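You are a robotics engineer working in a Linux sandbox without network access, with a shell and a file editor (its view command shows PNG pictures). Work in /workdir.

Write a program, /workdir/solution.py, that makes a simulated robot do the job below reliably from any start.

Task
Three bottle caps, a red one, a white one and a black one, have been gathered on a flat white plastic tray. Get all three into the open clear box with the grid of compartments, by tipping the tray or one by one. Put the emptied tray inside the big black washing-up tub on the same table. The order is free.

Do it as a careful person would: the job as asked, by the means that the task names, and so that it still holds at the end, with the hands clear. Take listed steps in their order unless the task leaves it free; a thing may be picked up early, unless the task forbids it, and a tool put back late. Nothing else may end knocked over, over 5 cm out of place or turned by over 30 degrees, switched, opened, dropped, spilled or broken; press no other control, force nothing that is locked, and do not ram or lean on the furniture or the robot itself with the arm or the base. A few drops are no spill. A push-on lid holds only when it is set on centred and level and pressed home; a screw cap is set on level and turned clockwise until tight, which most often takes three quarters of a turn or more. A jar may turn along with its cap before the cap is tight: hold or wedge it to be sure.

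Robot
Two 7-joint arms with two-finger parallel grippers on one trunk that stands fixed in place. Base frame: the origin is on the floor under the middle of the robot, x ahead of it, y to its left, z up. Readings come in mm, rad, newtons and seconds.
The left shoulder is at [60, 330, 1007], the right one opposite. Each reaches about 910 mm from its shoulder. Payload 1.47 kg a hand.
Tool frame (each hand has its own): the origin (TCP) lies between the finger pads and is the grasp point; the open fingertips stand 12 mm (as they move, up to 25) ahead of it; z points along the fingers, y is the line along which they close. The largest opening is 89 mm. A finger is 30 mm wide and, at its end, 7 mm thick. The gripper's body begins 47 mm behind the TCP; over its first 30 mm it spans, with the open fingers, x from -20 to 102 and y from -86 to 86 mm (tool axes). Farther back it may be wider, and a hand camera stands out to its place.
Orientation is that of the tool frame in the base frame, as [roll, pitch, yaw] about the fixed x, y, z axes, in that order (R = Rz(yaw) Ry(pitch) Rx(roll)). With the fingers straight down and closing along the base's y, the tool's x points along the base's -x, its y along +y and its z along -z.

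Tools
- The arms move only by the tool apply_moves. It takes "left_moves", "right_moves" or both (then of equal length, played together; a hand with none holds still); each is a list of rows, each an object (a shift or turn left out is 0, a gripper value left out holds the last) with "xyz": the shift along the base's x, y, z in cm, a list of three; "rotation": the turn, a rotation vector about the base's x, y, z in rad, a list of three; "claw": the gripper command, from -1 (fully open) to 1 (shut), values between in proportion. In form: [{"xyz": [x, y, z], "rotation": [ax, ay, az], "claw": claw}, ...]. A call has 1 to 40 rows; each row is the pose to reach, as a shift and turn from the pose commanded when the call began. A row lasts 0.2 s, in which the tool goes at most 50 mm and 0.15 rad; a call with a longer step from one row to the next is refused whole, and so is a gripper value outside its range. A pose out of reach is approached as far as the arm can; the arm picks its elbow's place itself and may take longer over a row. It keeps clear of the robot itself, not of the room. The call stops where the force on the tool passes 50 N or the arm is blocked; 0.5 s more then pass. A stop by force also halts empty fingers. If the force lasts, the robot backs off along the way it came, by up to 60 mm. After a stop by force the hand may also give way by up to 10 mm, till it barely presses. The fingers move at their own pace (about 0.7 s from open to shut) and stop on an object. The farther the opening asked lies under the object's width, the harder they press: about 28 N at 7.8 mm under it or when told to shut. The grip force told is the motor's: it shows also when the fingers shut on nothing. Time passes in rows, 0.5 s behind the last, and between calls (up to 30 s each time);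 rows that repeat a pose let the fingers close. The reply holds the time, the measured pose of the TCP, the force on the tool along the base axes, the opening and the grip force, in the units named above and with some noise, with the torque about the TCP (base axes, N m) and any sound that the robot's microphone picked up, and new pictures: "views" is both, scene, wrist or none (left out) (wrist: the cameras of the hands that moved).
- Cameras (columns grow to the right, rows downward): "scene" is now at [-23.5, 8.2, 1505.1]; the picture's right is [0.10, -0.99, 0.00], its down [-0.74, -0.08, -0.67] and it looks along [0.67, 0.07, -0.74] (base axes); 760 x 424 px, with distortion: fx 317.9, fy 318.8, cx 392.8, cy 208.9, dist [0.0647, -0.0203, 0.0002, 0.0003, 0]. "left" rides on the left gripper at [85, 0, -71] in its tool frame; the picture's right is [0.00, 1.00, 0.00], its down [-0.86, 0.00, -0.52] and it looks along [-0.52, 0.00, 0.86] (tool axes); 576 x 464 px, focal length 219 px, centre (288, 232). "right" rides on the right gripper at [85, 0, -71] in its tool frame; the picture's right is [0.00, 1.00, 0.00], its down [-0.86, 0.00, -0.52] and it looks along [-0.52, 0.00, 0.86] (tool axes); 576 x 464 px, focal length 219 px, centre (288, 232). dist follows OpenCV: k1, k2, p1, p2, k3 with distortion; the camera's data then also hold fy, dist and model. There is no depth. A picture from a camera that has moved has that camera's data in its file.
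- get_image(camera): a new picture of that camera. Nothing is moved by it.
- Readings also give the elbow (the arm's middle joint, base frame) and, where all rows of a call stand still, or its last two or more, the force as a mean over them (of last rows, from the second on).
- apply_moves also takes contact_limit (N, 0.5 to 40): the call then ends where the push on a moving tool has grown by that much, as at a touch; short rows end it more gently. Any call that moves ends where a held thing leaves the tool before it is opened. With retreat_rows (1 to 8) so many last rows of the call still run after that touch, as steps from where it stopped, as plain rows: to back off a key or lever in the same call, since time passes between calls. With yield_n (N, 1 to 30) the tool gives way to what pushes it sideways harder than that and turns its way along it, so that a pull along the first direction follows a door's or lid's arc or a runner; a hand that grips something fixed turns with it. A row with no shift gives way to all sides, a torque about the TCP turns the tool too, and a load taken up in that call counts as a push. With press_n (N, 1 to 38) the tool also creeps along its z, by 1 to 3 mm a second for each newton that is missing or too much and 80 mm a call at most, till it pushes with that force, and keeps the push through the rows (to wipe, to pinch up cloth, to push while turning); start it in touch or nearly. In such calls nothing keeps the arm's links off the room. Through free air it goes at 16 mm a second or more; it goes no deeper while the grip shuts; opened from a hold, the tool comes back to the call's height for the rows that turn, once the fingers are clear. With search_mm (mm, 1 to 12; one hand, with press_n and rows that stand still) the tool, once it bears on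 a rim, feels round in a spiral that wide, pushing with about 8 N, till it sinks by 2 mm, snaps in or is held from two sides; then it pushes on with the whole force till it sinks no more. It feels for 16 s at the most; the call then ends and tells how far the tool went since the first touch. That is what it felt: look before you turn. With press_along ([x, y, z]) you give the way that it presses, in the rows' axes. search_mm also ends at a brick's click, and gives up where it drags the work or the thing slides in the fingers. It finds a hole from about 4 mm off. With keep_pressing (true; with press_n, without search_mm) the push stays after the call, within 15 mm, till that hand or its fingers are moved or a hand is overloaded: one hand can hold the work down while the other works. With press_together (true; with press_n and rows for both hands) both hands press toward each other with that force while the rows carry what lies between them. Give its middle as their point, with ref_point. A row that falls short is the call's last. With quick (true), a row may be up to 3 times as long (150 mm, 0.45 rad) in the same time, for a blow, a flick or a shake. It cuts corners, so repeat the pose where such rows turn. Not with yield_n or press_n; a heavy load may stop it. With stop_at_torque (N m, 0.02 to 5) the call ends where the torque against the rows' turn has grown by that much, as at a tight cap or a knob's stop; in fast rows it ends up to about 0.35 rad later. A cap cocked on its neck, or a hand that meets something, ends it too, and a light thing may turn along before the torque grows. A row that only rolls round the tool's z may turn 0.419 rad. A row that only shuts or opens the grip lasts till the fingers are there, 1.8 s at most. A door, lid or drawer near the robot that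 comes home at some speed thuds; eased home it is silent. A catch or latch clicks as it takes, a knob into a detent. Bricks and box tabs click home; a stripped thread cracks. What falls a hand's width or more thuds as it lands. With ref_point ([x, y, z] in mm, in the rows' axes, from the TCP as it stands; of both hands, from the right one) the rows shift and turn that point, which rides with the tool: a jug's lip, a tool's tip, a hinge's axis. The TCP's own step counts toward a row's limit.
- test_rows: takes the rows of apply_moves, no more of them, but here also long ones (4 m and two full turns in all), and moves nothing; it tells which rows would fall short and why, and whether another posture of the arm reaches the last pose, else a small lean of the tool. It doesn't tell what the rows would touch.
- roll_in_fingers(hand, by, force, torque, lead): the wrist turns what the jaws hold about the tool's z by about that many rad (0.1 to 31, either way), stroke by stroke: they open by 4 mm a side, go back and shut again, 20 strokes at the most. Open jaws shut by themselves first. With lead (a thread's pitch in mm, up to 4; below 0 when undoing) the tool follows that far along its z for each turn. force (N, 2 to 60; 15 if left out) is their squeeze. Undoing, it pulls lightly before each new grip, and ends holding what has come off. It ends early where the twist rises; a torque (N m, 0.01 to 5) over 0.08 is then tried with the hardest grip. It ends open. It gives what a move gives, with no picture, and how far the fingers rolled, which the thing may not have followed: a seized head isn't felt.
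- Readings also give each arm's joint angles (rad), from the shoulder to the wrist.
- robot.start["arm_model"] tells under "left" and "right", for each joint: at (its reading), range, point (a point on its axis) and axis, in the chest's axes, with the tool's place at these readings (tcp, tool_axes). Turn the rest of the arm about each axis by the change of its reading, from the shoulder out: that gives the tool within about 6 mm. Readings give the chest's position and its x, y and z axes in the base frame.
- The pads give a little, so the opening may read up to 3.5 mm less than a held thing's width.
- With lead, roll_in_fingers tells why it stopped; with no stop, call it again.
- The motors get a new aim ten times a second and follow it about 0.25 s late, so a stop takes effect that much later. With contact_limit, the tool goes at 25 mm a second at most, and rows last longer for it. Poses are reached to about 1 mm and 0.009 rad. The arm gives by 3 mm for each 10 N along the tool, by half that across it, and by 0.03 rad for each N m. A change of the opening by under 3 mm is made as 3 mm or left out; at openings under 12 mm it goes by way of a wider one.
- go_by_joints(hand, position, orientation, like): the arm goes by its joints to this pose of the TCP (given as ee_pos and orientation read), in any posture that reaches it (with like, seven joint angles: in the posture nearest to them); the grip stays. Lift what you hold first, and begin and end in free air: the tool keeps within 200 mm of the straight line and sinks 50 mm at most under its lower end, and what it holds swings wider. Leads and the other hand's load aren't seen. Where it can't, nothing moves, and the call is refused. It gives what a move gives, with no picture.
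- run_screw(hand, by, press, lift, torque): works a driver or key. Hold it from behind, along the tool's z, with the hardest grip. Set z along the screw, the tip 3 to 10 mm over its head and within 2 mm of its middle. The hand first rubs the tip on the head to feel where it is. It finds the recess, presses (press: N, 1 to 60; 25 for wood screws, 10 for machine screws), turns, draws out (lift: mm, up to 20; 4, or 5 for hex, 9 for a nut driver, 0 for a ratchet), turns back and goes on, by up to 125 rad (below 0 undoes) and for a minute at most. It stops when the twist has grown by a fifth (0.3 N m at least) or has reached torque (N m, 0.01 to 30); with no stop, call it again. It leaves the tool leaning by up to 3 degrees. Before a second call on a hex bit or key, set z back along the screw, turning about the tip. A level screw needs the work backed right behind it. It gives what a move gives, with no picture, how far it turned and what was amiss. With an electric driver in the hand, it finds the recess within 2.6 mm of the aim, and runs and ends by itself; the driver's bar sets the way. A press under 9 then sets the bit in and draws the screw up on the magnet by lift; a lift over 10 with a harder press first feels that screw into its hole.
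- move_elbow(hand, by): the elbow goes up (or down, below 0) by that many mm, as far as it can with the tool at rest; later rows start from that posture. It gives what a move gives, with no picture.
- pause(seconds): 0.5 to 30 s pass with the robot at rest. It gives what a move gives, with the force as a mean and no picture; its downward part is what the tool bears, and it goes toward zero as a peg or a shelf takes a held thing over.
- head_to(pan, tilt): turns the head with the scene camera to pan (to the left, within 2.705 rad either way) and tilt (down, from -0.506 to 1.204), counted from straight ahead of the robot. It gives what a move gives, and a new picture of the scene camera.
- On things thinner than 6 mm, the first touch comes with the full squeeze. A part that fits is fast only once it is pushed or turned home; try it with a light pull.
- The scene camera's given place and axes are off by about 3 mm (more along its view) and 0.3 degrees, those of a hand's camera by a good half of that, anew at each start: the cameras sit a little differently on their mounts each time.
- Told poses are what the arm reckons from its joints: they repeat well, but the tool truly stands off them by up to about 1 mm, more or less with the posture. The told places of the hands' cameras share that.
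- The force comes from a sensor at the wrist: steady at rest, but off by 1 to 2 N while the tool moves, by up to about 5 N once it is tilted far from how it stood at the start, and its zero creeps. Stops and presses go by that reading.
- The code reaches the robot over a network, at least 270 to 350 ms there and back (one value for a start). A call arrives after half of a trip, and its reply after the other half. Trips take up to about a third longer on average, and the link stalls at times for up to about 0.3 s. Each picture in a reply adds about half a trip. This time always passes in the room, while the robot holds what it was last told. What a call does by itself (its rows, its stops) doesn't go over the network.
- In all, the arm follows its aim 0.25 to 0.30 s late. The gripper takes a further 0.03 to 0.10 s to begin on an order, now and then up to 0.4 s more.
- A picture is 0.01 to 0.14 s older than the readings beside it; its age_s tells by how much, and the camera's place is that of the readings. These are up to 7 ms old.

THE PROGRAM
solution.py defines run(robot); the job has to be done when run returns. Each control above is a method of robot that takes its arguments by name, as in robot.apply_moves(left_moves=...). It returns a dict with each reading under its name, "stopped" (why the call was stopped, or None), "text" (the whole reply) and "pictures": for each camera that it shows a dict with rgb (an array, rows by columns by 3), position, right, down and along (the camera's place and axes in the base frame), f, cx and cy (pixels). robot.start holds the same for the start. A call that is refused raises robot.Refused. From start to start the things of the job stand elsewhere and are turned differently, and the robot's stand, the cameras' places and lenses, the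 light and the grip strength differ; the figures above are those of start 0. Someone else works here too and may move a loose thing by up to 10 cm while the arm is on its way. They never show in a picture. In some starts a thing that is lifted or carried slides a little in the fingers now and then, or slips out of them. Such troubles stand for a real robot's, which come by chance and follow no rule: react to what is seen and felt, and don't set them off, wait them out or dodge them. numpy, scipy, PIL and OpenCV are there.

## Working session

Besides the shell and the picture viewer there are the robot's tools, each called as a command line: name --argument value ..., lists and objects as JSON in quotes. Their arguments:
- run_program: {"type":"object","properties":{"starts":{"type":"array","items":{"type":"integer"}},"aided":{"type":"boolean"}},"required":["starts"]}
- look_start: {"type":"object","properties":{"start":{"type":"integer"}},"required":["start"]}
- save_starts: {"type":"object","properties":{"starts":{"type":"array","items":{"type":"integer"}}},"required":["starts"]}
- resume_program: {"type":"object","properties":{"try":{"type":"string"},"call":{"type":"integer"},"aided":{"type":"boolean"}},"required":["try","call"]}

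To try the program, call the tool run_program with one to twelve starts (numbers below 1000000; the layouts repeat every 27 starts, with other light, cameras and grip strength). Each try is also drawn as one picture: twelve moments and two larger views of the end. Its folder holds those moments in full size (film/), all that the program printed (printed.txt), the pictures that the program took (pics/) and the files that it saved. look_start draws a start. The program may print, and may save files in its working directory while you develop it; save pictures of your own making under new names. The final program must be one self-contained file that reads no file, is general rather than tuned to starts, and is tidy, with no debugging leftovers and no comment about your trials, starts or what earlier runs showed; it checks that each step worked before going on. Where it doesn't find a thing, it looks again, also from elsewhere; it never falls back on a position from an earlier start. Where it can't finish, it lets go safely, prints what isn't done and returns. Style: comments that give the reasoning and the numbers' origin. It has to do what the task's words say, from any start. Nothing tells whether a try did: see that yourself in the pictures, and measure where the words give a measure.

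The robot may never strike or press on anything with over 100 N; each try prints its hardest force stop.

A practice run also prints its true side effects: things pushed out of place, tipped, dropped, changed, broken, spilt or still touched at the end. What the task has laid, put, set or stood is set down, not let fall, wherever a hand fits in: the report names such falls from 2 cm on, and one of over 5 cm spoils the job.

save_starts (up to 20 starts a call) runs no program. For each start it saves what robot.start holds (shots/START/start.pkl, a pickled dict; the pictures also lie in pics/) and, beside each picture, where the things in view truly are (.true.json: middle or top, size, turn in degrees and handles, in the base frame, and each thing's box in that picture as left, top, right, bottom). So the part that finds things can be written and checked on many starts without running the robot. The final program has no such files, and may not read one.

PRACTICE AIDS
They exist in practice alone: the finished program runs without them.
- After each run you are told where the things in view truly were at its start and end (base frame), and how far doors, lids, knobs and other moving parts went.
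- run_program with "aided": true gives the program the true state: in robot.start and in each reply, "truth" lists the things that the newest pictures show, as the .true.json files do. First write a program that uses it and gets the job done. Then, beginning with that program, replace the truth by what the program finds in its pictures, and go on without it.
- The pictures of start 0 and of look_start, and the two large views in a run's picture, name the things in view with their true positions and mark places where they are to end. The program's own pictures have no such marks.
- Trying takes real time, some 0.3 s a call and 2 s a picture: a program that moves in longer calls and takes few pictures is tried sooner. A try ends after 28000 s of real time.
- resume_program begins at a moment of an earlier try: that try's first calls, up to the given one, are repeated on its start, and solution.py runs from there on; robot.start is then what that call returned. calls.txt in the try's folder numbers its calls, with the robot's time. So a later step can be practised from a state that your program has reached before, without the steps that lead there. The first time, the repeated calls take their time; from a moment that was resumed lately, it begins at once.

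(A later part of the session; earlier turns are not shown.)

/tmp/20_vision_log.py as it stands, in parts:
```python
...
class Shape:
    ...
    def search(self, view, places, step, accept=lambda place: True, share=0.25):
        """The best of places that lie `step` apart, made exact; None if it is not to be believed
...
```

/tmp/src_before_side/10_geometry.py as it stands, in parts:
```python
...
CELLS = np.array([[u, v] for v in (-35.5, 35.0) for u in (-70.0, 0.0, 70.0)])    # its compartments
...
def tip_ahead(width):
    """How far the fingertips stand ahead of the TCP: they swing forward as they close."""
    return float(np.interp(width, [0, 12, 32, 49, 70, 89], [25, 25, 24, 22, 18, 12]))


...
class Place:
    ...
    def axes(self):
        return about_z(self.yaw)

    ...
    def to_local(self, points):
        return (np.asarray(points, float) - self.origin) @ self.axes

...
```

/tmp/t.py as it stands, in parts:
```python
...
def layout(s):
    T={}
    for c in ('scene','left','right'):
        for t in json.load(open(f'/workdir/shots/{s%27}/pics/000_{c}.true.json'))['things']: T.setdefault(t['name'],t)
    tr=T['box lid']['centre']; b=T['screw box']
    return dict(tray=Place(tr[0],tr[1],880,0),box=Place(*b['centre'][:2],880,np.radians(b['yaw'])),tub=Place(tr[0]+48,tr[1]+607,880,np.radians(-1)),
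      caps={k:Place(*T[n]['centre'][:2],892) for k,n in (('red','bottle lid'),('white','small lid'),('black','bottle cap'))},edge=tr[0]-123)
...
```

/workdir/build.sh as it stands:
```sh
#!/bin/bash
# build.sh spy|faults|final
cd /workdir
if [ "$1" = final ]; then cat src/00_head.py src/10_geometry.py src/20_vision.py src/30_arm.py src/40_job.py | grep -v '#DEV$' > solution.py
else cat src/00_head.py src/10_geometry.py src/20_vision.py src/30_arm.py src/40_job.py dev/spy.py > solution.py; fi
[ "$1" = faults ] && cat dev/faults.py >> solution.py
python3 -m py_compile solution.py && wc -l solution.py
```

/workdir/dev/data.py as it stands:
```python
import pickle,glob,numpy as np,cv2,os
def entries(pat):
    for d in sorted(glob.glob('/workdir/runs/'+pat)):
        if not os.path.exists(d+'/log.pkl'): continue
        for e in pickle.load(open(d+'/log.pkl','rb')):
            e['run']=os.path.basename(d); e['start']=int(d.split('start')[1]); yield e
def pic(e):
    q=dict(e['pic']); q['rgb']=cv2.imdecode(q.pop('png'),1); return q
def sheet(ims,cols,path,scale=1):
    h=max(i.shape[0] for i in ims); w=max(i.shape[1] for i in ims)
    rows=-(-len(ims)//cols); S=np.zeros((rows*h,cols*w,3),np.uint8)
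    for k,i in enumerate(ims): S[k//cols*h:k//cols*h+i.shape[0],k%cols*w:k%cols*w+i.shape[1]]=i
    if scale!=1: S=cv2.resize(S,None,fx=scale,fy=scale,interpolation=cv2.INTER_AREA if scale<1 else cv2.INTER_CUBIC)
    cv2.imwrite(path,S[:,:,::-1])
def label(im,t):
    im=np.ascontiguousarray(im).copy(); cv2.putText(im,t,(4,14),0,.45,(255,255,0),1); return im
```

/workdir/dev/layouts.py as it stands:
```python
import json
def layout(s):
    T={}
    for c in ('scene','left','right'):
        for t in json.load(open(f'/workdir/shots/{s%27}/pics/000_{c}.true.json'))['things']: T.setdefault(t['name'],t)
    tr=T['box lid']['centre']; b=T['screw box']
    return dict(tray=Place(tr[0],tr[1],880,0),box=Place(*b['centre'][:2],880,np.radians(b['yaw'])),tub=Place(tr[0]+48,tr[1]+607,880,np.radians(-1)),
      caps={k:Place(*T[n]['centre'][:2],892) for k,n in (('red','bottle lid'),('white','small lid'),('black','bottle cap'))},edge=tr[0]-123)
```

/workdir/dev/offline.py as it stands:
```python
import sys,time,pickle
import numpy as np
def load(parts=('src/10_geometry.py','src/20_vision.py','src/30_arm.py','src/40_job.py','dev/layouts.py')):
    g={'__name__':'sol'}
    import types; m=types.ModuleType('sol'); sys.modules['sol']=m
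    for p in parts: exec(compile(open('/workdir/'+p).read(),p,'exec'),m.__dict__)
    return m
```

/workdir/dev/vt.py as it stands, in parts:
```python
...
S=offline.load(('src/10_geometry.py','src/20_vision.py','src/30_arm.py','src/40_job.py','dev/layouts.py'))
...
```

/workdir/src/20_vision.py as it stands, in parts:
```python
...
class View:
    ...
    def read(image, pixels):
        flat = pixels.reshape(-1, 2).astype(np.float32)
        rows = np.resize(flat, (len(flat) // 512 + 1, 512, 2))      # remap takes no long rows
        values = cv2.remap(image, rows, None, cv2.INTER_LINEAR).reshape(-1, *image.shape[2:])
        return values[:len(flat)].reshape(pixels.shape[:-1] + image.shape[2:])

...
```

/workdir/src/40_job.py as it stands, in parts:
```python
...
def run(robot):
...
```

run_program --starts '[133,134,135,136,137,138,139,140,141,142,143,144]'

```text
start 133: the program ran to its end; ended at 227 s after 103 calls; force stops 0; side effects: none; picture: runs/023_start133/film.png
truly, at the start (base frame, mm): bottle lid middle [601.0, -259.0, 902.0], turned 83.0 degrees; screw box middle [775.0, -34.0, 899.0], turned -102.0 degrees; small lid middle [738.0, -388.0, 900.0], turned 90.0 degrees; bottle cap middle [700.0, -320.0, 902.0], turned -90.0 degrees; box lid middle [660.0, -320.0, 886.0], turned -90.0 degrees; wash tub top [708.0, 287.0, 884.0], turned -91.0 degrees
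truly, at the end (base frame, mm): bottle lid middle [741.0, -27.0, 896.0], turned 64.0 degrees; screw box middle [775.0, -34.0, 899.0], turned -102.0 degrees; small lid middle [724.0, -84.0, 894.0], turned 80.0 degrees; bottle cap middle [755.0, 51.0, 898.0], turned -54.0 degrees; box lid middle [710.0, 321.0, 890.0], turned 2.0 degrees; wash tub top [710.0, 289.0, 884.0], turned -92.0 degrees
truly, parts that move: screw box latch turns from 0 (shut) to 100 (open) degrees: 62 at the start, 62 to 62 on the way, 62 at the end; screw box lid turns from 0 (shut) to 100 (open) degrees: 96 at the start, 96 to 96 on the way, 96 at the end; left stove knob turns from 0 (shut) to 160 (open) degrees: 0 at the start, 0 to 0 on the way, 0 at the end; igniter button slides from 0 (shut) to 5 (open) mm: -0 at the start, -0 to -0 on the way, -0 at the end; right stove knob turns from 0 (shut) to 160 (open) degrees: 0 at the start, 0 to 0 on the way, 0 at the end
Done: the caps are in the box, the tray is in the tub.
cpu 25

start 134: the program ran to its end; ended at 277 s after 120 calls; force stops 0; side effects: none; picture: runs/023_start134/film.png
truly, at the start (base frame, mm): bottle lid middle [588.0, -294.0, 902.0], turned -143.0 degrees; screw box middle [740.0, -72.0, 899.0], turned 156.0 degrees; small lid middle [597.0, -376.0, 900.0], turned -53.0 degrees; bottle cap middle [700.0, -320.0, 902.0], turned -90.0 degrees; box lid middle [660.0, -320.0, 886.0], turned -90.0 degrees; screw box latch middle [703.0, -156.0, 1085.0], turned to 62.0 degrees (shut 0.0, open 100.0); screw box lid middle [703.0, -155.0, 991.0], turned to 96.0 degrees (shut 0.0, open 100.0)
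truly, at the end (base frame, mm): bottle lid middle [750.0, -39.0, 898.0], turned -174.0 degrees; screw box middle [740.0, -72.0, 899.0], turned 156.0 degrees; small lid middle [705.0, -3.0, 908.0], turned -11.0 degrees; bottle cap middle [810.0, -75.0, 896.0], turned -146.0 degrees; box lid middle [708.0, 321.0, 890.0], turned 2.0 degrees; wash tub top [708.0, 288.0, 884.0], turned -91.0 degrees
truly, parts that move: screw box latch turns from 0 (shut) to 100 (open) degrees: 62 at the start, 62 to 62 on the way, 62 at the end; screw box lid turns from 0 (shut) to 100 (open) degrees: 96 at the start, 96 to 96 on the way, 96 at the end; left stove knob turns from 0 (shut) to 160 (open) degrees: 0 at the start, 0 to 0 on the way, 0 at the end; igniter button slides from 0 (shut) to 5 (open) mm: -0 at the start, -0 to -0 on the way, -0 at the end; right stove knob turns from 0 (shut) to 160 (open) degrees: 0 at the start, 0 to 0 on the way, 0 at the end; left wind shield turns from 0 (shut) to 100 (open) degrees: 92 at the start, 92 to 92 on the way, 92 at the end
Done: the caps are in the box, the tray is in the tub.
cpu 45

start 135: the program ran to its end; ended at 268 s after 134 calls; force stops 0; side effects: none; picture: runs/023_start135/film.png
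truly, at the start (base frame, mm): bottle lid middle [547.0, -302.0, 902.0], turned 88.0 degrees; screw box middle [740.0, -40.0, 899.0], turned 6.0 degrees; small lid middle [659.0, -204.0, 900.0], turned 162.0 degrees; bottle cap middle [650.0, -270.0, 902.0], turned -90.0 degrees; box lid middle [610.0, -270.0, 886.0], turned -90.0 degrees; wash tub top [658.0, 337.0, 884.0], turned -91.0 degrees; screw box latch middle [731.0, 51.0, 1085.0], turned to 62.0 degrees (shut 0.0, open 100.0); screw box lid middle [731.0, 50.0, 991.0], turned to 96.0 degrees (shut 0.0, open 100.0)
truly, at the end (base frame, mm): bottle lid middle [743.0, -79.0, 895.0], turned 92.0 degrees; screw box middle [740.0, -43.0, 899.0], turned 6.0 degrees; small lid middle [674.0, -80.0, 893.0], turned 137.0 degrees; bottle cap middle [665.0, -14.0, 894.0], turned -136.0 degrees; box lid middle [656.0, 370.0, 890.0], turned 2.0 degrees; wash tub top [657.0, 338.0, 884.0], turned -91.0 degrees
truly, parts that move: screw box latch turns from 0 (shut) to 100 (open) degrees: 62 at the start, 62 to 62 on the way, 62 at the end; screw box lid turns from 0 (shut) to 100 (open) degrees: 96 at the start, 96 to 96.2 on the way, 96.2 at the end; left stove knob turns from 0 (shut) to 160 (open) degrees: 0 at the start, 0 to 0 on the way, 0 at the end; igniter button slides from 0 (shut) to 5 (open) mm: -0 at the start, -0 to -0 on the way, -0 at the end; left wind shield turns from 0 (shut) to 100 (open) degrees: 92 at the start, 92 to 92 on the way, 92 at the end; right stove knob turns from 0 (shut) to 160 (open) degrees: 0 at the start, 0 to 0 on the way, 0 at the end
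the white cap is not where it was
the black cap is not seen in its compartment
Done: the caps are in the box, the tray is in the tub.
cpu 39

start 136: the program ran to its end; ended at 235 s after 108 calls; force stops 0; side effects: none; picture: runs/023_start136/film.png
truly, at the start (base frame, mm): bottle lid middle [556.0, -192.0, 902.0], turned -88.0 degrees; screw box middle [620.0, 44.0, 899.0], turned 51.0 degrees; small lid middle [540.0, -283.0, 900.0], turned 91.0 degrees; bottle cap middle [650.0, -220.0, 902.0], turned -90.0 degrees; box lid middle [610.0, -220.0, 886.0], turned -90.0 degrees; wash tub top [658.0, 387.0, 884.0], turned -91.0 degrees; screw box latch middle [549.0, 102.0, 1085.0], turned to 62.0 degrees (shut 0.0, open 100.0); screw box lid middle [550.0, 101.0, 991.0], turned to 96.0 degrees (shut 0.0, open 100.0)
truly, at the end (base frame, mm): bottle lid middle [651.0, 22.0, 896.0], turned -61.0 degrees; screw box middle [622.0, 41.0, 899.0], turned 51.0 degrees; small lid middle [600.0, -22.0, 894.0], turned 103.0 degrees; bottle cap middle [689.0, 75.0, 898.0], turned -51.0 degrees; box lid middle [659.0, 421.0, 890.0], turned 1.0 degrees; wash tub top [662.0, 390.0, 884.0], turned -91.0 degrees
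truly, parts that move: screw box latch turns from 0 (shut) to 100 (open) degrees: 62 at the start, 62 to 62 on the way, 62 at the end; screw box lid turns from 0 (shut) to 100 (open) degrees: 96 at the start, 96 to 96.1 on the way, 96.1 at the end; left stove knob turns from 0 (shut) to 160 (open) degrees: 0 at the start, 0 to 0 on the way, 0 at the end; igniter button slides from 0 (shut) to 5 (open) mm: -0 at the start, -0 to -0 on the way, -0 at the end; right stove knob turns from 0 (shut) to 160 (open) degrees: 0 at the start, 0 to 0 on the way, 0 at the end
Done: the caps are in the box, the tray is in the tub.
cpu 27

start 137: the program ran to its end; ended at 282 s after 141 calls; force stops 0; side effects: none; picture: runs/023_start137/film.png
truly, at the start (base frame, mm): bottle lid middle [543.0, -222.0, 902.0], turned -81.0 degrees; screw box middle [655.0, -4.0, 899.0], turned -89.0 degrees; small lid middle [593.0, -345.0, 900.0], turned 88.0 degrees; bottle cap middle [650.0, -270.0, 902.0], turned -90.0 degrees; box lid middle [610.0, -270.0, 886.0], turned -90.0 degrees; wood screw middle [627.0, -4.0, 887.0], turned -18.0 degrees; screw box latch middle [747.0, -2.0, 1085.0], turned to 62.0 degrees (shut 0.0, open 100.0); screw box lid middle [745.0, -2.0, 991.0], turned to 96.0 degrees (shut 0.0, open 100.0); washing-up tub middle [658.0, 337.0, 947.0], turned -91.0 degrees
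truly, at the end (base frame, mm): bottle lid middle [614.0, -70.0, 898.0], turned -6.0 degrees; screw box middle [651.0, -5.0, 899.0], turned -89.0 degrees; small lid middle [628.0, -5.0, 896.0], turned 179.0 degrees; bottle cap middle [625.0, 74.0, 898.0], turned 164.0 degrees; box lid middle [660.0, 373.0, 890.0], turned 0.0 degrees; wash tub top [664.0, 343.0, 884.0], turned -91.0 degrees
truly, parts that move: screw box latch turns from 0 (shut) to 100 (open) degrees: 62 at the start, 62 to 62 on the way, 62 at the end; screw box lid turns from 0 (shut) to 100 (open) degrees: 96 at the start, 96 to 96.1 on the way, 96.1 at the end; left stove knob turns from 0 (shut) to 160 (open) degrees: 0 at the start, 0 to 0 on the way, 0 at the end; igniter button slides from 0 (shut) to 5 (open) mm: -0 at the start, -0 to -0 on the way, -0 at the end; right stove knob turns from 0 (shut) to 160 (open) degrees: 0 at the start, 0 to 0 on the way, 0 at the end
the right hand did not get there (stopped in row 6 (right hand): the held thing left the tool; the commanded pose is now the measured one)
the right hand did not get there (stopped in row 5 (right hand): the held thing left the tool; the commanded pose is now the measured one)
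Done: the caps are in the box, the tray is in the tub.
cpu 32

start 138: the program ran to its end; ended at 223 s after 105 calls; force stops 0; side effects: none; picture: runs/023_start138/film.png
truly, at the start (base frame, mm): bottle lid middle [583.0, -207.0, 902.0], turned 57.0 degrees; screw box middle [699.0, 6.0, 899.0], turned -90.0 degrees; small lid middle [559.0, -304.0, 900.0], turned -43.0 degrees; bottle cap middle [650.0, -270.0, 902.0], turned -90.0 degrees; box lid middle [610.0, -270.0, 886.0], turned -90.0 degrees; wash tub top [658.0, 337.0, 884.0], turned -91.0 degrees
truly, at the end (base frame, mm): bottle lid middle [661.0, 2.0, 895.0], turned 45.0 degrees; screw box middle [699.0, 6.0, 899.0], turned -90.0 degrees; small lid middle [671.0, -74.0, 895.0], turned 42.0 degrees; bottle cap middle [669.0, 73.0, 896.0], turned -78.0 degrees; box lid middle [657.0, 369.0, 890.0], turned 2.0 degrees; wash tub top [659.0, 338.0, 884.0], turned -91.0 degrees
truly, parts that move: screw box latch turns from 0 (shut) to 100 (open) degrees: 62 at the start, 62 to 62 on the way, 62 at the end; screw box lid turns from 0 (shut) to 100 (open) degrees: 96 at the start, 96 to 96 on the way, 96 at the end; left stove knob turns from 0 (shut) to 160 (open) degrees: 0 at the start, 0 to 0 on the way, 0 at the end; igniter button slides from 0 (shut) to 5 (open) mm: -0 at the start, -0 to -0 on the way, -0 at the end; right stove knob turns from 0 (shut) to 160 (open) degrees: 0 at the start, 0 to 0 on the way, 0 at the end
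Done: the caps are in the box, the tray is in the tub.
cpu 26

start 139: the program ran to its end; ended at 269 s after 128 calls; force stops 0; side effects: none; picture: runs/023_start139/film.png
truly, at the start (base frame, mm): bottle lid middle [593.0, -149.0, 902.0], turned 2.0 degrees; screw box middle [652.0, 37.0, 899.0], turned 120.0 degrees; small lid middle [664.0, -292.0, 900.0], turned 103.0 degrees; bottle cap middle [650.0, -220.0, 902.0], turned -90.0 degrees; box lid middle [610.0, -220.0, 886.0], turned -90.0 degrees; screw box latch middle [572.0, -9.0, 1085.0], turned to 62.0 degrees (shut 0.0, open 100.0); screw box lid middle [574.0, -8.0, 991.0], turned to 96.0 degrees (shut 0.0, open 100.0)
truly, at the end (base frame, mm): bottle lid middle [644.0, 124.0, 896.0], turned -7.0 degrees; screw box middle [654.0, 36.0, 899.0], turned 120.0 degrees; small lid middle [716.0, -10.0, 893.0], turned 116.0 degrees; bottle cap middle [681.0, 48.0, 898.0], turned -104.0 degrees; box lid middle [656.0, 418.0, 890.0], turned 0.0 degrees; wash tub top [660.0, 388.0, 884.0], turned -91.0 degrees
truly, parts that move: screw box latch turns from 0 (shut) to 100 (open) degrees: 62 at the start, 62 to 62 on the way, 62 at the end; screw box lid turns from 0 (shut) to 100 (open) degrees: 96 at the start, 96 to 96 on the way, 96 at the end; left stove knob turns from 0 (shut) to 160 (open) degrees: 0 at the start, 0 to 0 on the way, 0 at the end; igniter button slides from 0 (shut) to 5 (open) mm: -0 at the start, -0 to -0 on the way, -0 at the end; right stove knob turns from 0 (shut) to 160 (open) degrees: 0 at the start, 0 to 0 on the way, 0 at the end; left wind shield turns from 0 (shut) to 100 (open) degrees: 92 at the start, 92 to 92 on the way,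 92 at the end
Done: the caps are in the box, the tray is in the tub.
cpu 36

start 140: the program ran to its end; ended at 266 s after 106 calls; force stops 0; side effects: none; picture: runs/023_start140/film.png
truly, at the start (base frame, mm): bottle lid middle [588.0, -200.0, 902.0], turned -9.0 degrees; screw box middle [542.0, 19.0, 899.0], turned 26.0 degrees; small lid middle [539.0, -330.0, 900.0], turned 147.0 degrees; bottle cap middle [600.0, -270.0, 902.0], turned -90.0 degrees; box lid middle [560.0, -270.0, 886.0], turned -90.0 degrees; wash tub top [608.0, 337.0, 884.0], turned -91.0 degrees; screw box latch middle [501.0, 101.0, 1085.0], turned to 62.0 degrees (shut 0.0, open 100.0); screw box lid middle [502.0, 100.0, 991.0], turned to 96.0 degrees (shut 0.0, open 100.0); wood screw middle [523.0, 58.0, 887.0], turned 100.0 degrees
truly, at the end (base frame, mm): bottle lid middle [556.0, -14.0, 896.0], turned -27.0 degrees; screw box middle [543.0, 18.0, 899.0], turned 26.0 degrees; small lid middle [621.0, 16.0, 892.0], turned 176.0 degrees; bottle cap middle [584.0, 95.0, 900.0], turned -134.0 degrees; box lid middle [605.0, 367.0, 890.0], turned 0.0 degrees; wash tub top [609.0, 337.0, 884.0], turned -91.0 degrees; small jar middle [599.0, 613.0, 936.0], turned -80.0 degrees; jar spatula middle [573.0, 587.0, 898.0], turned -66.0 degrees
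truly, parts that move: screw box latch turns from 0 (shut) to 100 (open) degrees: 62 at the start, 62 to 62 on the way, 62 at the end; screw box lid turns from 0 (shut) to 100 (open) degrees: 96 at the start, 96 to 96.1 on the way, 96.1 at the end; left stove knob turns from 0 (shut) to 160 (open) degrees: 0 at the start, 0 to 0 on the way, 0 at the end; igniter button slides from 0 (shut) to 5 (open) mm: -0 at the start, -0 to -0 on the way, -0 at the end; right stove knob turns from 0 (shut) to 160 (open) degrees: 0 at the start, 0 to 0 on the way, 0 at the end
Done: the caps are in the box, the tray is in the tub.
cpu 58

start 141: the program ran to its end; ended at 395 s after 139 calls; force stops 0; side effects: none; picture: runs/023_start141/film.png
truly, at the start (base frame, mm): bottle lid middle [599.0, -267.0, 902.0], turned 53.0 degrees; screw box middle [665.0, -10.0, 899.0], turned -1.0 degrees; small lid middle [613.0, -340.0, 900.0], turned -99.0 degrees; bottle cap middle [700.0, -320.0, 902.0], turned -90.0 degrees; box lid middle [660.0, -320.0, 886.0], turned -90.0 degrees; screw box latch middle [667.0, 81.0, 1085.0], turned to 62.0 degrees (shut 0.0, open 100.0); screw box lid middle [667.0, 80.0, 991.0], turned to 96.0 degrees (shut 0.0, open 100.0)
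truly, at the end (base frame, mm): bottle lid middle [654.0, 17.0, 897.0], turned -62.0 degrees; screw box middle [665.0, -11.0, 899.0], turned -1.0 degrees; small lid middle [664.0, -47.0, 894.0], turned -65.0 degrees; bottle cap middle [730.0, -41.0, 899.0], turned -79.0 degrees; box lid middle [712.0, 324.0, 890.0], turned 2.0 degrees; wash tub top [712.0, 291.0, 884.0], turned -91.0 degrees
truly, parts that move: screw box latch turns from 0 (shut) to 100 (open) degrees: 62 at the start, 62 to 62 on the way, 62 at the end; screw box lid turns from 0 (shut) to 100 (open) degrees: 96 at the start, 96 to 96.1 on the way, 96.1 at the end; left stove knob turns from 0 (shut) to 160 (open) degrees: 0 at the start, 0 to 0 on the way, 0 at the end; igniter button slides from 0 (shut) to 5 (open) mm: -0 at the start, -0 to -0 on the way, -0 at the end; right stove knob turns from 0 (shut) to 160 (open) degrees: 0 at the start, 0 to 0 on the way, 0 at the end
the red cap is not where it was
the right hand did not get there (stopped in row 3 (right hand): the held thing left the tool; the commanded pose is now the measured one)
the red cap is not seen in its compartment
Done: the caps are in the box, the tray is in the tub.
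cpu 161

start 142: the program ran to its end; ended at 245 s after 116 calls; force stops 0; side effects: none; picture: runs/023_start142/film.png
truly, at the start (base frame, mm): bottle lid middle [728.0, -214.0, 902.0], turned 2.0 degrees; screw box middle [787.0, -13.0, 899.0], turned -149.0 degrees; small lid middle [740.0, -336.0, 900.0], turned -169.0 degrees; bottle cap middle [700.0, -270.0, 902.0], turned -90.0 degrees; box lid middle [660.0, -270.0, 886.0], turned -90.0 degrees; wash tub top [708.0, 337.0, 884.0], turned -91.0 degrees
truly, at the end (base frame, mm): bottle lid middle [770.0, 17.0, 896.0], turned 4.0 degrees; screw box middle [787.0, -13.0, 899.0], turned -149.0 degrees; small lid middle [713.0, -12.0, 895.0], turned -137.0 degrees; bottle cap middle [744.0, -84.0, 896.0], turned -165.0 degrees; box lid middle [706.0, 367.0, 890.0], turned 1.0 degrees; wash tub top [709.0, 337.0, 884.0], turned -91.0 degrees
truly, parts that move: screw box latch turns from 0 (shut) to 100 (open) degrees: 62 at the start, 62 to 62 on the way, 62 at the end; screw box lid turns from 0 (shut) to 100 (open) degrees: 96 at the start, 96 to 96 on the way, 96 at the end; left stove knob turns from 0 (shut) to 160 (open) degrees: 0 at the start, 0 to 0 on the way, 0 at the end; right stove knob turns from 0 (shut) to 160 (open) degrees: 0 at the start, 0 to 0 on the way, 0 at the end; igniter button slides from 0 (shut) to 5 (open) mm: -0 at the start, -0 to -0 on the way, -0 at the end
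Done: the caps are in the box, the tray is in the tub.
cpu 31

start 143: the program ran to its end; ended at 220 s after 106 calls; force stops 0; side effects: none; picture: runs/023_start143/film.png
truly, at the start (base frame, mm): bottle lid middle [537.0, -268.0, 902.0], turned -179.0 degrees; screw box middle [684.0, -90.0, 899.0], turned -6.0 degrees; small lid middle [662.0, -374.0, 900.0], turned 173.0 degrees; bottle cap middle [650.0, -320.0, 902.0], turned -90.0 degrees; box lid middle [610.0, -320.0, 886.0], turned -90.0 degrees; wash tub top [658.0, 287.0, 884.0], turned -91.0 degrees; screw box latch middle [694.0, 1.0, 1085.0], turned to 62.0 degrees (shut 0.0, open 100.0); screw box lid middle [694.0, -1.0, 991.0], turned to 96.0 degrees (shut 0.0, open 100.0); washing-up tub middle [658.0, 287.0, 947.0], turned -91.0 degrees
truly, at the end (base frame, mm): bottle lid middle [605.0, -119.0, 895.0], turned 175.0 degrees; screw box middle [683.0, -93.0, 899.0], turned -5.0 degrees; small lid middle [675.0, -133.0, 897.0], turned -154.0 degrees; bottle cap middle [750.0, -126.0, 897.0], turned -89.0 degrees; box lid middle [657.0, 321.0, 890.0], turned 2.0 degrees; wash tub top [657.0, 288.0, 884.0], turned -91.0 degrees
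truly, parts that move: screw box latch turns from 0 (shut) to 100 (open) degrees: 62 at the start, 62 to 62 on the way, 62 at the end; screw box lid turns from 0 (shut) to 100 (open) degrees: 96 at the start, 96 to 96.1 on the way, 96.1 at the end; left stove knob turns from 0 (shut) to 160 (open) degrees: 0 at the start, 0 to 0 on the way, 0 at the end; igniter button slides from 0 (shut) to 5 (open) mm: -0 at the start, -0 to -0 on the way, -0 at the end; right stove knob turns from 0 (shut) to 160 (open) degrees: 0 at the start, 0 to 0 on the way, 0 at the end; left wind shield turns from 0 (shut) to 100 (open) degrees: 92 at the start, 92 to 92 on the way, 92 at the end
Done: the caps are in the box, the tray is in the tub.
cpu 29

start 144: the program ran to its end; ended at 230 s after 106 calls; force stops 0; side effects: none; picture: runs/023_start144/film.png
truly, at the start (base frame, mm): bottle lid middle [527.0, -202.0, 902.0], turned 170.0 degrees; screw box middle [601.0, -27.0, 899.0], turned 35.0 degrees; small lid middle [625.0, -203.0, 900.0], turned -53.0 degrees; bottle cap middle [600.0, -270.0, 902.0], turned -90.0 degrees; box lid middle [560.0, -270.0, 886.0], turned -90.0 degrees; wash tub top [608.0, 337.0, 884.0], turned -91.0 degrees; screw box latch middle [548.0, 48.0, 1085.0], turned to 62.0 degrees (shut 0.0, open 100.0); screw box lid middle [549.0, 47.0, 991.0], turned to 96.0 degrees (shut 0.0, open 100.0); wood screw middle [571.0, -101.0, 887.0], turned 147.0 degrees; washing-up tub middle [608.0, 337.0, 947.0], turned -91.0 degrees
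truly, at the end (base frame, mm): bottle lid middle [562.0, -97.0, 895.0], turned -164.0 degrees; screw box middle [603.0, -28.0, 899.0], turned 35.0 degrees; small lid middle [622.0, -54.0, 893.0], turned -38.0 degrees; bottle cap middle [676.0, -15.0, 898.0], turned -62.0 degrees; box lid middle [605.0, 367.0, 890.0], turned -1.0 degrees; wash tub top [609.0, 338.0, 884.0], turned -91.0 degrees; small jar middle [599.0, 613.0, 936.0], turned -80.0 degrees; jar spatula middle [573.0, 587.0, 898.0], turned -66.0 degrees
truly, parts that move: screw box latch turns from 0 (shut) to 100 (open) degrees: 62 at the start, 62 to 62 on the way, 62 at the end; screw box lid turns from 0 (shut) to 100 (open) degrees: 96 at the start, 96 to 96.1 on the way, 96.1 at the end; left stove knob turns from 0 (shut) to 160 (open) degrees: 0 at the start, 0 to 0 on the way, 0 at the end; igniter button slides from 0 (shut) to 5 (open) mm: -0 at the start, -0 to -0 on the way, -0 at the end; right stove knob turns from 0 (shut) to 160 (open) degrees: 0 at the start, 0 to 0 on the way, 0 at the end; left wind shield turns from 0 (shut) to 100 (open) degrees: 92 at the start, 92 to 92 on the way, 92 at the end
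Done: the caps are in the box, the tray is in the tub.
cpu 26
```

```bash
cd /workdir; cat /tmp/a8.py | head -30; grep -n "put_cap" runs/023_start134/log.txt | cut -c1-200 | head -24; python3 - <<'E'
import sys; sys.path.insert(0,'/workdir/dev')
from vt import *
ims=[]
for run in('023_start134','023_start135','023_start141'):
    for e in entries(run):
        if e['cam']=='right' and (e['why'][0]=='put_cap' or (run[-3:]=='134' and e['why'][0]=='box_has_stayed')):
            ims.append(label(pic(e)['rgb'][60:400,88:488],f"{e['start']} {e['n']} {e['why'][0]}"))
print(len(ims)); sheet(ims,4,'/tmp/o.png',.85)
E
```

```text
# the look after each release
import sys; sys.path.insert(0,'/workdir/dev')
from data import *
ims=[label(pic(e)['rgb'][120:400,148:428],f"{e['start']} {e['n']}") for pat in sys.argv[1:] for e in entries(pat) if e['why'][0]=='put_cap']
sheet(ims,6,'/tmp/o.png')
22:24 picture right box_has_stayed<put_cap<move_cap
23:25 move<put_cap<move_cap 67.2 r [687.4, -15.7, 974.0] [0.3, 0.8, 0.3, 0.9, -0.1, 1.3, -0.4] 45.2 16.0 [0.1, -0.1, -0.4]  
24:26 feel<put_cap<move_cap 70.7 r [688.0, -16.9, 941.1] [0.3, 0.8, 0.3, 1.0, -0.1, 1.2, -0.4] 45.2 15.7 [0.1, -0.3, -0.3]  
25:27 fingers<put_cap<move_cap 72.2 r [687.8, -17.4, 941.1] [0.3, 0.8, 0.3, 1.0, -0.1, 1.2, -0.4] 50.5 0.0 [0.2, 0.1, -0.1]  
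26:28 move<put_cap<move_cap 74.1 r [687.3, -16.3, 974.5] [0.3, 0.8, 0.3, 0.9, -0.1, 1.3, -0.4] 50.5 0.0 [-0.1, -0.2, -0.1]  
27:29 picture right put_cap<move_cap<move_caps
41:45 picture right box_has_stayed<put_cap<move_cap
42:46 move<put_cap<move_cap 112.3 r [744.9, -39.4, 973.8] [0.4, 0.9, 0.2, 0.9, -0.5, 1.2, 1.1] 41.4 16.3 [0.0, -0.4, -0.7]  
43:47 feel<put_cap<move_cap 116.1 r [744.8, -38.7, 935.7] [0.4, 0.9, 0.1, 1.0, -0.5, 1.1, 1.1] 41.4 16.5 [-0.3, -0.2, -0.3]  
44:48 fingers<put_cap<move_cap 117.6 r [744.8, -38.7, 935.7] [0.4, 0.9, 0.1, 1.0, -0.5, 1.1, 1.1] 45.6 0.0 [-0.2, -0.4, -0.6]  
45:49 move<put_cap<move_cap 119.6 r [744.9, -38.9, 974.0] [0.4, 0.9, 0.2, 0.9, -0.5, 1.2, 1.0] 45.6 0.0 [-0.1, -0.3, -0.7]  
46:50 picture right put_cap<move_cap<move_caps
62:68 picture right box_has_stayed<put_cap<move_cap
63:69 move<put_cap<move_cap 159.1 r [803.5, -64.0, 973.5] [0.8, 1.0, -0.6, 0.9, -0.0, 0.9, 0.9] 31.5 15.8 [0.1, -0.6, -0.8]  
64:70 feel<put_cap<move_cap 162.7 r [803.8, -65.6, 937.7] [0.8, 1.0, -0.7, 1.0, 0.0, 0.8, 0.9] 31.5 16.1 [-0.2, -0.6, -0.8]  
65:71 fingers<put_cap<move_cap 164.4 r [803.8, -65.6, 938.2] [0.8, 1.0, -0.7, 1.0, 0.0, 0.8, 0.9] 35.7 0.1 [-0.1, -0.5, -0.7]  
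66:72 move<put_cap<move_cap 166.2 r [803.3, -65.0, 974.2] [0.8, 1.0, -0.7, 0.9, 0.0, 0.9, 0.9] 35.7 0.1 [0.0, -0.7, -0.6]  
67:73 picture right put_cap<move_cap<move_caps
12
```

View /tmp/o.png

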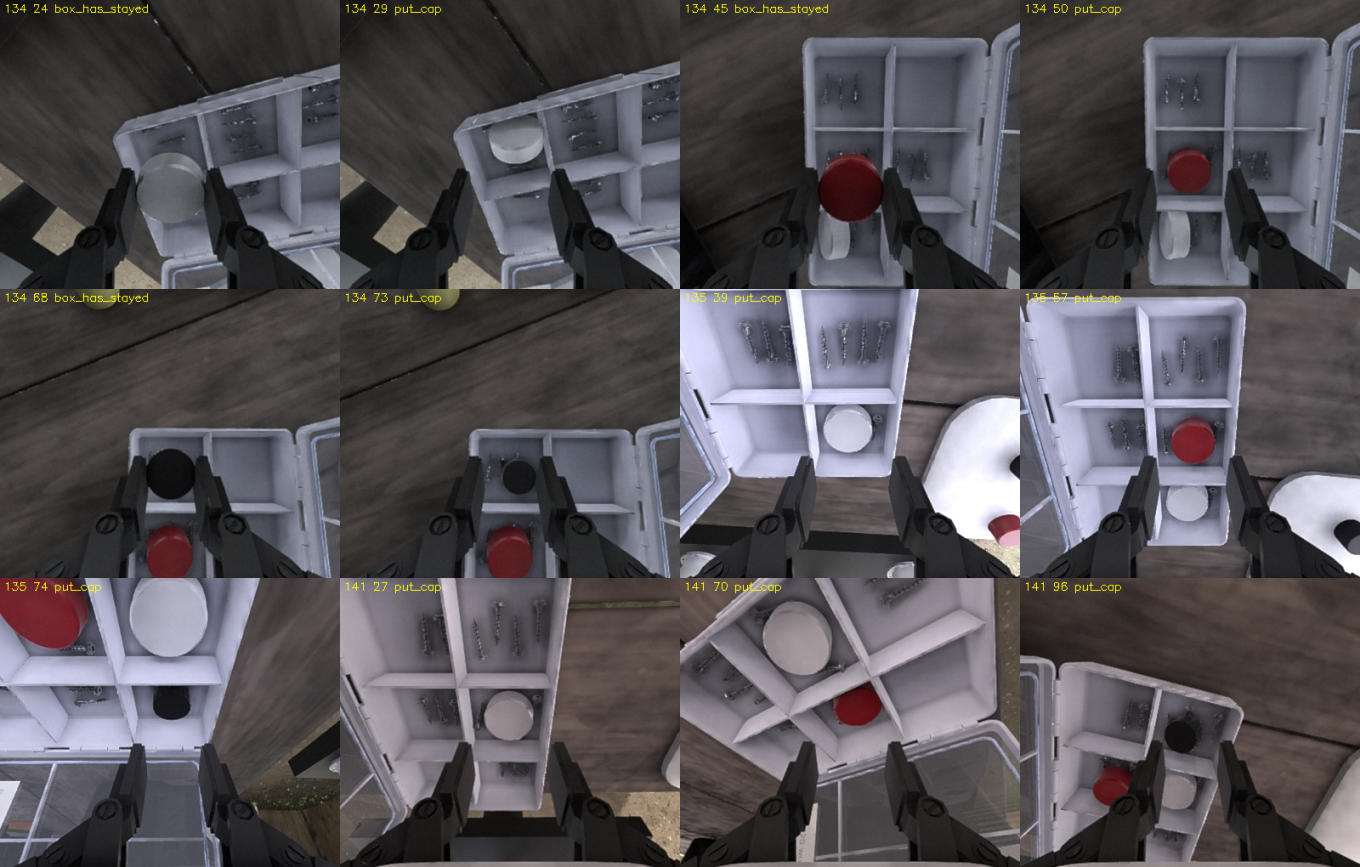

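```bash
cd /workdir; cat > /tmp/c9.py <<'E'
import sys,re; sys.path.insert(0,'/workdir/dev')
from vt import *
for d in sorted(glob.glob('/workdir/runs/'+sys.argv[1])):
    run=os.path.basename(d); L=open(d+'/log.txt').read().split('\n')
    E={e['n']:e for e in entries(run)}
    for i,l in enumerate(L):
        if 'fingers<put_cap' in l:
            n=int(l.split()[0]); e=E[n+2]; box=S.layout(e['start'])['box']
            f=[q for q in L[:i] if 'feel<put_cap' in q][-1]
            p=np.array(eval(re.search(r'\[.*?\]',f).group())); w=float(f.split(']')[2].split()[0])
            R=Rot.from_euler('xyz',e['rd']['right_orientation']).as_matrix()
            tips=box.to_local(p+R[:,2]*S.tip_ahead(w)); k=np.argmin(np.abs(S.CELLS-tips[:2]).max(1))
            Rl=box.axes.T@R
            print(run,n,'w',w,'cell',k,'off',(tips[:2]-S.CELLS[k]).round(1),'z',tips[2].round(1),'tilt',np.degrees(np.arccos(-R[2,2])).round(),'yaw',np.degrees(np.arctan2(Rl[1,0],Rl[0,0])).round(),'touch' if 'stopped' in f else '')
E
python3 /tmp/c9.py '023*'
```

```text
023_start133 23 w 45.2 cell 2 off [-0.5 -2.4] z 39.9 tilt 12.0 yaw 89.0 
023_start133 41 w 40.0 cell 1 off [ 0.3 -0.5] z 33.2 tilt 20.0 yaw 89.0 
023_start133 58 w 31.6 cell 0 off [-0.4 -0.5] z 34.7 tilt 24.0 yaw 135.0 
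023_start134 27 w 45.2 cell 2 off [-0.8  3.3] z 38.9 tilt 8.0 yaw -105.0 
023_start134 48 w 41.4 cell 1 off [-0.1  3.1] z 34.8 tilt 24.0 yaw -180.0 
023_start134 71 w 31.5 cell 0 off [-1.1  3.6] z 39.3 tilt 40.0 yaw 180.0 
023_start135 37 w 44.0 cell 0 off [-0.3 -0.7] z 35.8 tilt 0.0 yaw -1.0 
023_start135 55 w 41.6 cell 1 off [-1.5 -2.4] z 32.6 tilt 12.0 yaw -0.0 
023_start135 72 w 31.2 cell 3 off [-2.6 -2.1] z 33.9 tilt 20.0 yaw -90.0 
023_start136 25 w 45.2 cell 0 off [-1.3  1.1] z 36.0 tilt 0.0 yaw -0.0 
023_start136 43 w 40.4 cell 1 off [-2.6  0.7] z 28.9 tilt 4.0 yaw -0.0 
023_start136 60 w 31.2 cell 2 off [ 0.6 -2.3] z 33.0 tilt 16.0 yaw -0.0 
023_start137 27 w 45.6 cell 1 off [-1.7 -2.1] z 34.8 tilt 0.0 yaw -179.0 
023_start137 46 w 41.1 cell 2 off [-2.4 -2.6] z 30.9 tilt 0.0 yaw -179.0 touch
023_start137 94 w 31.2 cell 0 off [ 1.1 -1.3] z 29.3 tilt 4.0 yaw 0.0 
023_start138 24 w 44.0 cell 2 off [0.4 1.6] z 35.7 tilt 0.0 yaw -180.0 
023_start138 42 w 40.5 cell 1 off [0.1 4.3] z 31.3 tilt 12.0 yaw 90.0 
023_start138 59 w 31.2 cell 0 off [-1.5  3.8] z 31.0 tilt 12.0 yaw 120.0 
023_start139 26 w 45.6 cell 0 off [2.1 2.9] z 42.2 tilt 16.0 yaw -60.0 
023_start139 52 w 41.0 cell 2 off [2.  2.2] z 50.5 tilt 16.0 yaw -105.0 
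023_start139 77 w 31.2 cell 1 off [2.3 1.6] z 46.7 tilt 32.0 yaw -150.0 
023_start140 24 w 45.6 cell 2 off [-0.7  1.4] z 35.2 tilt 0.0 yaw 0.0 
023_start140 43 w 41.0 cell 1 off [-3.8  0.1] z 31.7 tilt 0.0 yaw -1.0 touch
023_start140 60 w 31.2 cell 5 off [ 0.1 -6.3] z 39.0 tilt 8.0 yaw -120.0 
023_start141 25 w 45.6 cell 1 off [ 0.5 -3. ] z 38.1 tilt 0.0 yaw -0.0 
023_start141 68 w 40.0 cell 4 off [-4.5 -7.3] z 40.0 tilt 12.0 yaw -119.0 
023_start141 94 w 31.6 cell 2 off [ 2.7 -0.1] z 32.0 tilt 12.0 yaw 14.0 
023_start142 25 w 44.6 cell 2 off [0.9 0.5] z 38.9 tilt 12.0 yaw 179.0 
023_start142 49 w 41.8 cell 1 off [2.4 0.7] z 34.7 tilt 24.0 yaw 180.0 
023_start142 69 w 31.3 cell 5 off [2.2 2.2] z 39.9 tilt 40.0 yaw 105.0 
023_start143 25 w 45.2 cell 1 off [-0.6  1.7] z 35.5 tilt 0.0 yaw -1.0 
023_start143 44 w 41.0 cell 0 off [-0.6  2.3] z 28.5 tilt 0.0 yaw -0.0 touch
023_start143 61 w 31.5 cell 2 off [ 2.4 -0.1] z 32.3 tilt 12.0 yaw 1.0 
023_start144 23 w 43.9 cell 1 off [1.2 1. ] z 36.1 tilt 0.0 yaw 1.0 
023_start144 41 w 40.8 cell 0 off [2.3 0.1] z 31.7 tilt 0.0 yaw 0.0 touch
023_start144 58 w 31.2 cell 2 off [4.3 1. ] z 30.6 tilt 8.0 yaw 0.0 
```

```bash
cd /workdir; ./build.sh final; python3 -m pyflakes solution.py 2>&1 | head; awk 'length>115{print FILENAME":"FNR": "length}' solution.py; grep -n "DEBUG\|LAST\|INFO\|open(\|pickle\|start [0-9]\|trial\|layout" solution.py; python3 - <<'E'
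import re,ast
s=open('/workdir/solution.py').read()
print([s[:m.start()].count('\n')+1 for m in re.finditer(r'\n{4,}',s)])
t=ast.parse(s)
names=set()
for n in ast.walk(t):
    if isinstance(n,(ast.FunctionDef,ast.ClassDef)): names.add(n.name)
    if isinstance(n,ast.Name) and isinstance(n.ctx,ast.Store): names.add(n.id)
    if isinstance(n,ast.Attribute) and isinstance(n.ctx,ast.Store): names.add(n.attr)
    if isinstance(n,ast.alias): names.add(n.asname or n.name)
print([n for n in sorted(names) if len(re.findall(r'\b'+n+r'\b',s))<2])
E
sed -n '/^class Shape/,/^def grid/p' solution.py
```

```text
1540 solution.py
python3.13: No module named pyflakes
solution.py:498: 117
solution.py:506: 118
solution.py:1215: 116
[]
[]
class Shape:
    rims: np.ndarray
    layer: str              # it stands out from its surroundings in this layer
    period: float           # the turn after which it looks the same; 0 if it is round
    least: float            # the mean agreement that it takes to be believed
    parts: tuple = ()       # blocks just inside its parts; where these overlap, rims show no step

    @property
    def radius(self):
        return np.linalg.norm(self.rims[:, 0, :2], axis=1).max()

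    def agreement(self, view, places, blur, faint=0.12, parts=()):
        """For places (n x 4), how well the picture's edges follow the outline: the sum over its
        points of -1 to 1, the number of points that show, and the number it has. Edges with
        a step under `faint` count for less; points before or behind `parts` do not count."""
        points, along, face, side = self.rims.transpose(1, 0, 2)
        axes = turn(places[:, 3:] * UP)
        eye = np.einsum("ni,nij->nj", view.eye - places[:, :3], axes)
        # A rim lies on the outline where just one of the two surfaces that meet in it shows.
        sense = (np.sign(eye @ face.T - np.sum(face * points, axis=1))
                 - np.sign(eye @ side.T - np.sum(side * points, axis=1))) / 2
        which, k = np.nonzero(sense)
        for part in parts:
            misses = np.greater(*sight_through(eye[which], points[k], *part))
            which, k = which[misses], k[misses]
        at = places[which, :3] + np.einsum("nij,nj->ni", axes[which], points[k])
        pixels = view.pixels(at)
        way = unit(view.pixels(at + np.einsum("nij,nj->ni", axes[which], along[k])) - pixels)
        slope = view.read(view.slope(self.layer, blur), pixels)
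        inward = sense[which, k] * (slope[:, 0] * way[:, 1] - slope[:, 1] * way[:, 0])
        fit = inward / np.sqrt(np.sum(slope ** 2, axis=1) + faint ** 2)
        if self.layer == "crisp":       # of either sign; the high power keeps chance down
            fit = fit ** 4
        shown = view.read(view.open, pixels)
        return [np.bincount(which, weights, len(places)) for weights in (fit * shown, shown, None)]

    def score(self, view, places, blur):
        """A point that shows and does not agree speaks against a place; a hidden one is silent."""
        batches = [self.agreement(view, places[k:k + 4000], blur) for k in range(0, len(places), 4000)]
        return np.concatenate([fit - 0.25 * shown for fit, shown, _ in batches])

    def settle(self, view, place, step):
        """Climbs to the nearest best place, in ever smaller steps and with ever less blur."""
        swings = (0, -1 / self.radius, 1 / self.radius) if self.period else (0,)
        moves = np.array(list(product((0, -1, 1), (0, -1, 1), (0,), swings)))
        for _ in range(60):
            # Strong edges must not level off here, or the peak would be flat.
            fit, _, _ = self.agreement(view, place + step * moves, view.blur_for(step, place[:3]), 0.8)
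            best = np.argmax(fit)
            place, step = place + step * moves[best], step if best else step / 2
            if step < 0.3:
                break
        return place

    def peaks(self, view, places, step):
        """The eight best of places that lie `step` apart, no two of them next to each other."""
        score = self.score(view, places, view.blur_for(step, places[:, :3].mean(axis=0)))
        for _ in range(8):
            if np.isfinite(score.max()):
                peak = places[np.argmax(score)]
                swing = np.abs(wrap(places[:, 3] - peak[3], self.period or 1)) * self.radius
                score[np.maximum(np.linalg.norm(places[:, :2] - peak[:2], axis=1), swing) < 2.5 * step] = -np.inf
                yield self.settle(view, peak, step / 2)

    def best(self, view, places, share, accept=lambda place: True):
        """(score, place) of the best of these exact places. The place is None if none is to
        be believed; for that, at least `share` of its outline has to show."""
        best = 0.0, None
        for place in places:
            blur = view.blur_for(2.5, place[:3])
            (fit,), (shown,), (count,) = self.agreement(view, place[None], blur, parts=self.parts)
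            score = (fit - 0.4 * shown) / count
            if shown > share * count and fit > self.least * shown and score > best[0] and accept(Place(*place)):
                best = score, Place(*place)
        return best


# Shapes are as large as they look, which for tray and caps is up to 2 mm off what the fingers feel.
TRAY = Shape(slab(TRAY_HALF + 1.7, TRAY_CORNER - 2.5, TRAY_THICK, 64), "light", np.pi, 0.6)
LID_AXES = turn([np.pi / 2 - LID_LEAN, 0.0, 0.0])   # its y runs up the lid, its z toward the box
LID_AT = HINGE + LID_AXES @ [0, LID_LONG / 2, -LID_THICK]
LATCH_AT = HINGE + LID_AXES @ [0, LID_LONG + LATCH_HALF[1], 7]
LID_HALF = np.array([BOX_HALF[0], LID_LONG / 2])
# The box agrees by 0.78 or more; turned the wrong way, parts of it still give about 0.6.
BOX = Shape(
    np.concatenate([slab(BOX_HALF, BOX_CORNER, BOX_HIGH, 72, foot=BOX_HALF - [2, 1], without=[0, 1, 0]),
                    slab(LID_HALF, BOX_CORNER, LID_THICK, 48, LID_AT, LID_AXES, without=[0, -1, 0]),
                    slab(LATCH_HALF, 2, 2, 16, LATCH_AT, LID_AXES, without=[0, -1, 0])]),
    "light", 2 * np.pi, 0.66,
    parts=((UP * BOX_HIGH / 2, np.eye(3), np.r_[BOX_HALF - 5, BOX_HIGH / 2 - 2]),
           (LID_AT + LID_AXES[:, 2] * LID_THICK / 2, LID_AXES, np.r_[LID_HALF - 3, LID_THICK / 2 - 1]),
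           (LATCH_AT + LID_AXES[:, 2], LID_AXES, np.r_[LATCH_HALF - 2, 0.5])))
# From near by, the partitions show as well. A compartment is a slab's upper rim turned inside out.
BOX_NEAR = replace(BOX, least=0.4, parts=(), rims=np.concatenate([BOX.rims] + [
    slab([CELL_HALF] * 2, 2, CELL_HIGH, 16, origin=[*cell, 0])[:16] * [[1], [-1], [1], [-1]]
    for cell in CELLS]))
# The tub's glossy rim is as bright as the table, so it is the dark mouth inside it that shows.
TUB = Shape(np.concatenate([
    slab(TUB_MOUTH, TUB_CORNER, TUB_HIGH + 3, 80, foot=TUB_FOOT - [0, 4]),
    slab(TUB_MOUTH, TUB_CORNER, 0.1, 60, origin=UP * (TUB_HIGH + 3))]), "dark", np.pi, 0.5)


def standing(radius, high, layer, least=0.75, foot=None, lifted=0.0):
    return Shape(slab([radius] * 2, radius, high, 32, UP * lifted, foot=np.full(2, foot or radius)), layer, 0, least)


def on_side(radius, high, layer, least=0.8):
    """Seen edge-on, its two rims are just two lines. So the seams between the facets of its wall
    are added, which close the outline."""
    rims = slab([radius] * 2, radius, high, 32)
    foot, _, _, out = rims[32:].transpose(1, 0, 2)
    seams = [np.stack([foot + UP * high * k, UP + 0 * foot, out @ about_z(-np.pi / 32), out @ about_z(np.pi / 32)], 1)
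             for k in (0.2, 0.4, 0.6, 0.8)]
    rims = np.concatenate([rims, *seams]) @ turn([np.pi / 2, 0, 0]).T
    rims[:, 0] += [0, high / 2, radius + 1]
    return Shape(rims, layer, np.pi, least)


# How a cap can look, the likeliest first, as (shape, height of its middle, tone): one that has
# fallen may lie any way up. The red one is wider at its mouth than at its top. Upside down
# on a light ground, the white one shows best by the dark disc of its mouth. On its side on the
# tray, only a faint outline shows; it agrees by 0.75 or more, the tray's corners by up to 0.7.
CAP_LOOKS = {
    "black": [(standing(15.5, 20, "dark"), 15, "black"), (on_side(15.5, 20, "dark"), 16, "black")],
    "red": [(standing(19.5, 20, "red", foot=20.5), 15, "red"), (standing(21, 20, "red", 0.68, foot=19), 20, "red"),
            (on_side(20, 20, "red"), 21, "red")],
    "white": [(standing(22, 16, "light", 0.8), 12, "white"), (standing(20, 0.1, "dark", lifted=16), 16, "liner"),
              (on_side(22, 16, "light"), 23, "white"), (on_side(22, 16, "crisp", 0.73), 23, "white on white")]}


def grid(xs, ys, z, yaws=(0.0,)):
```

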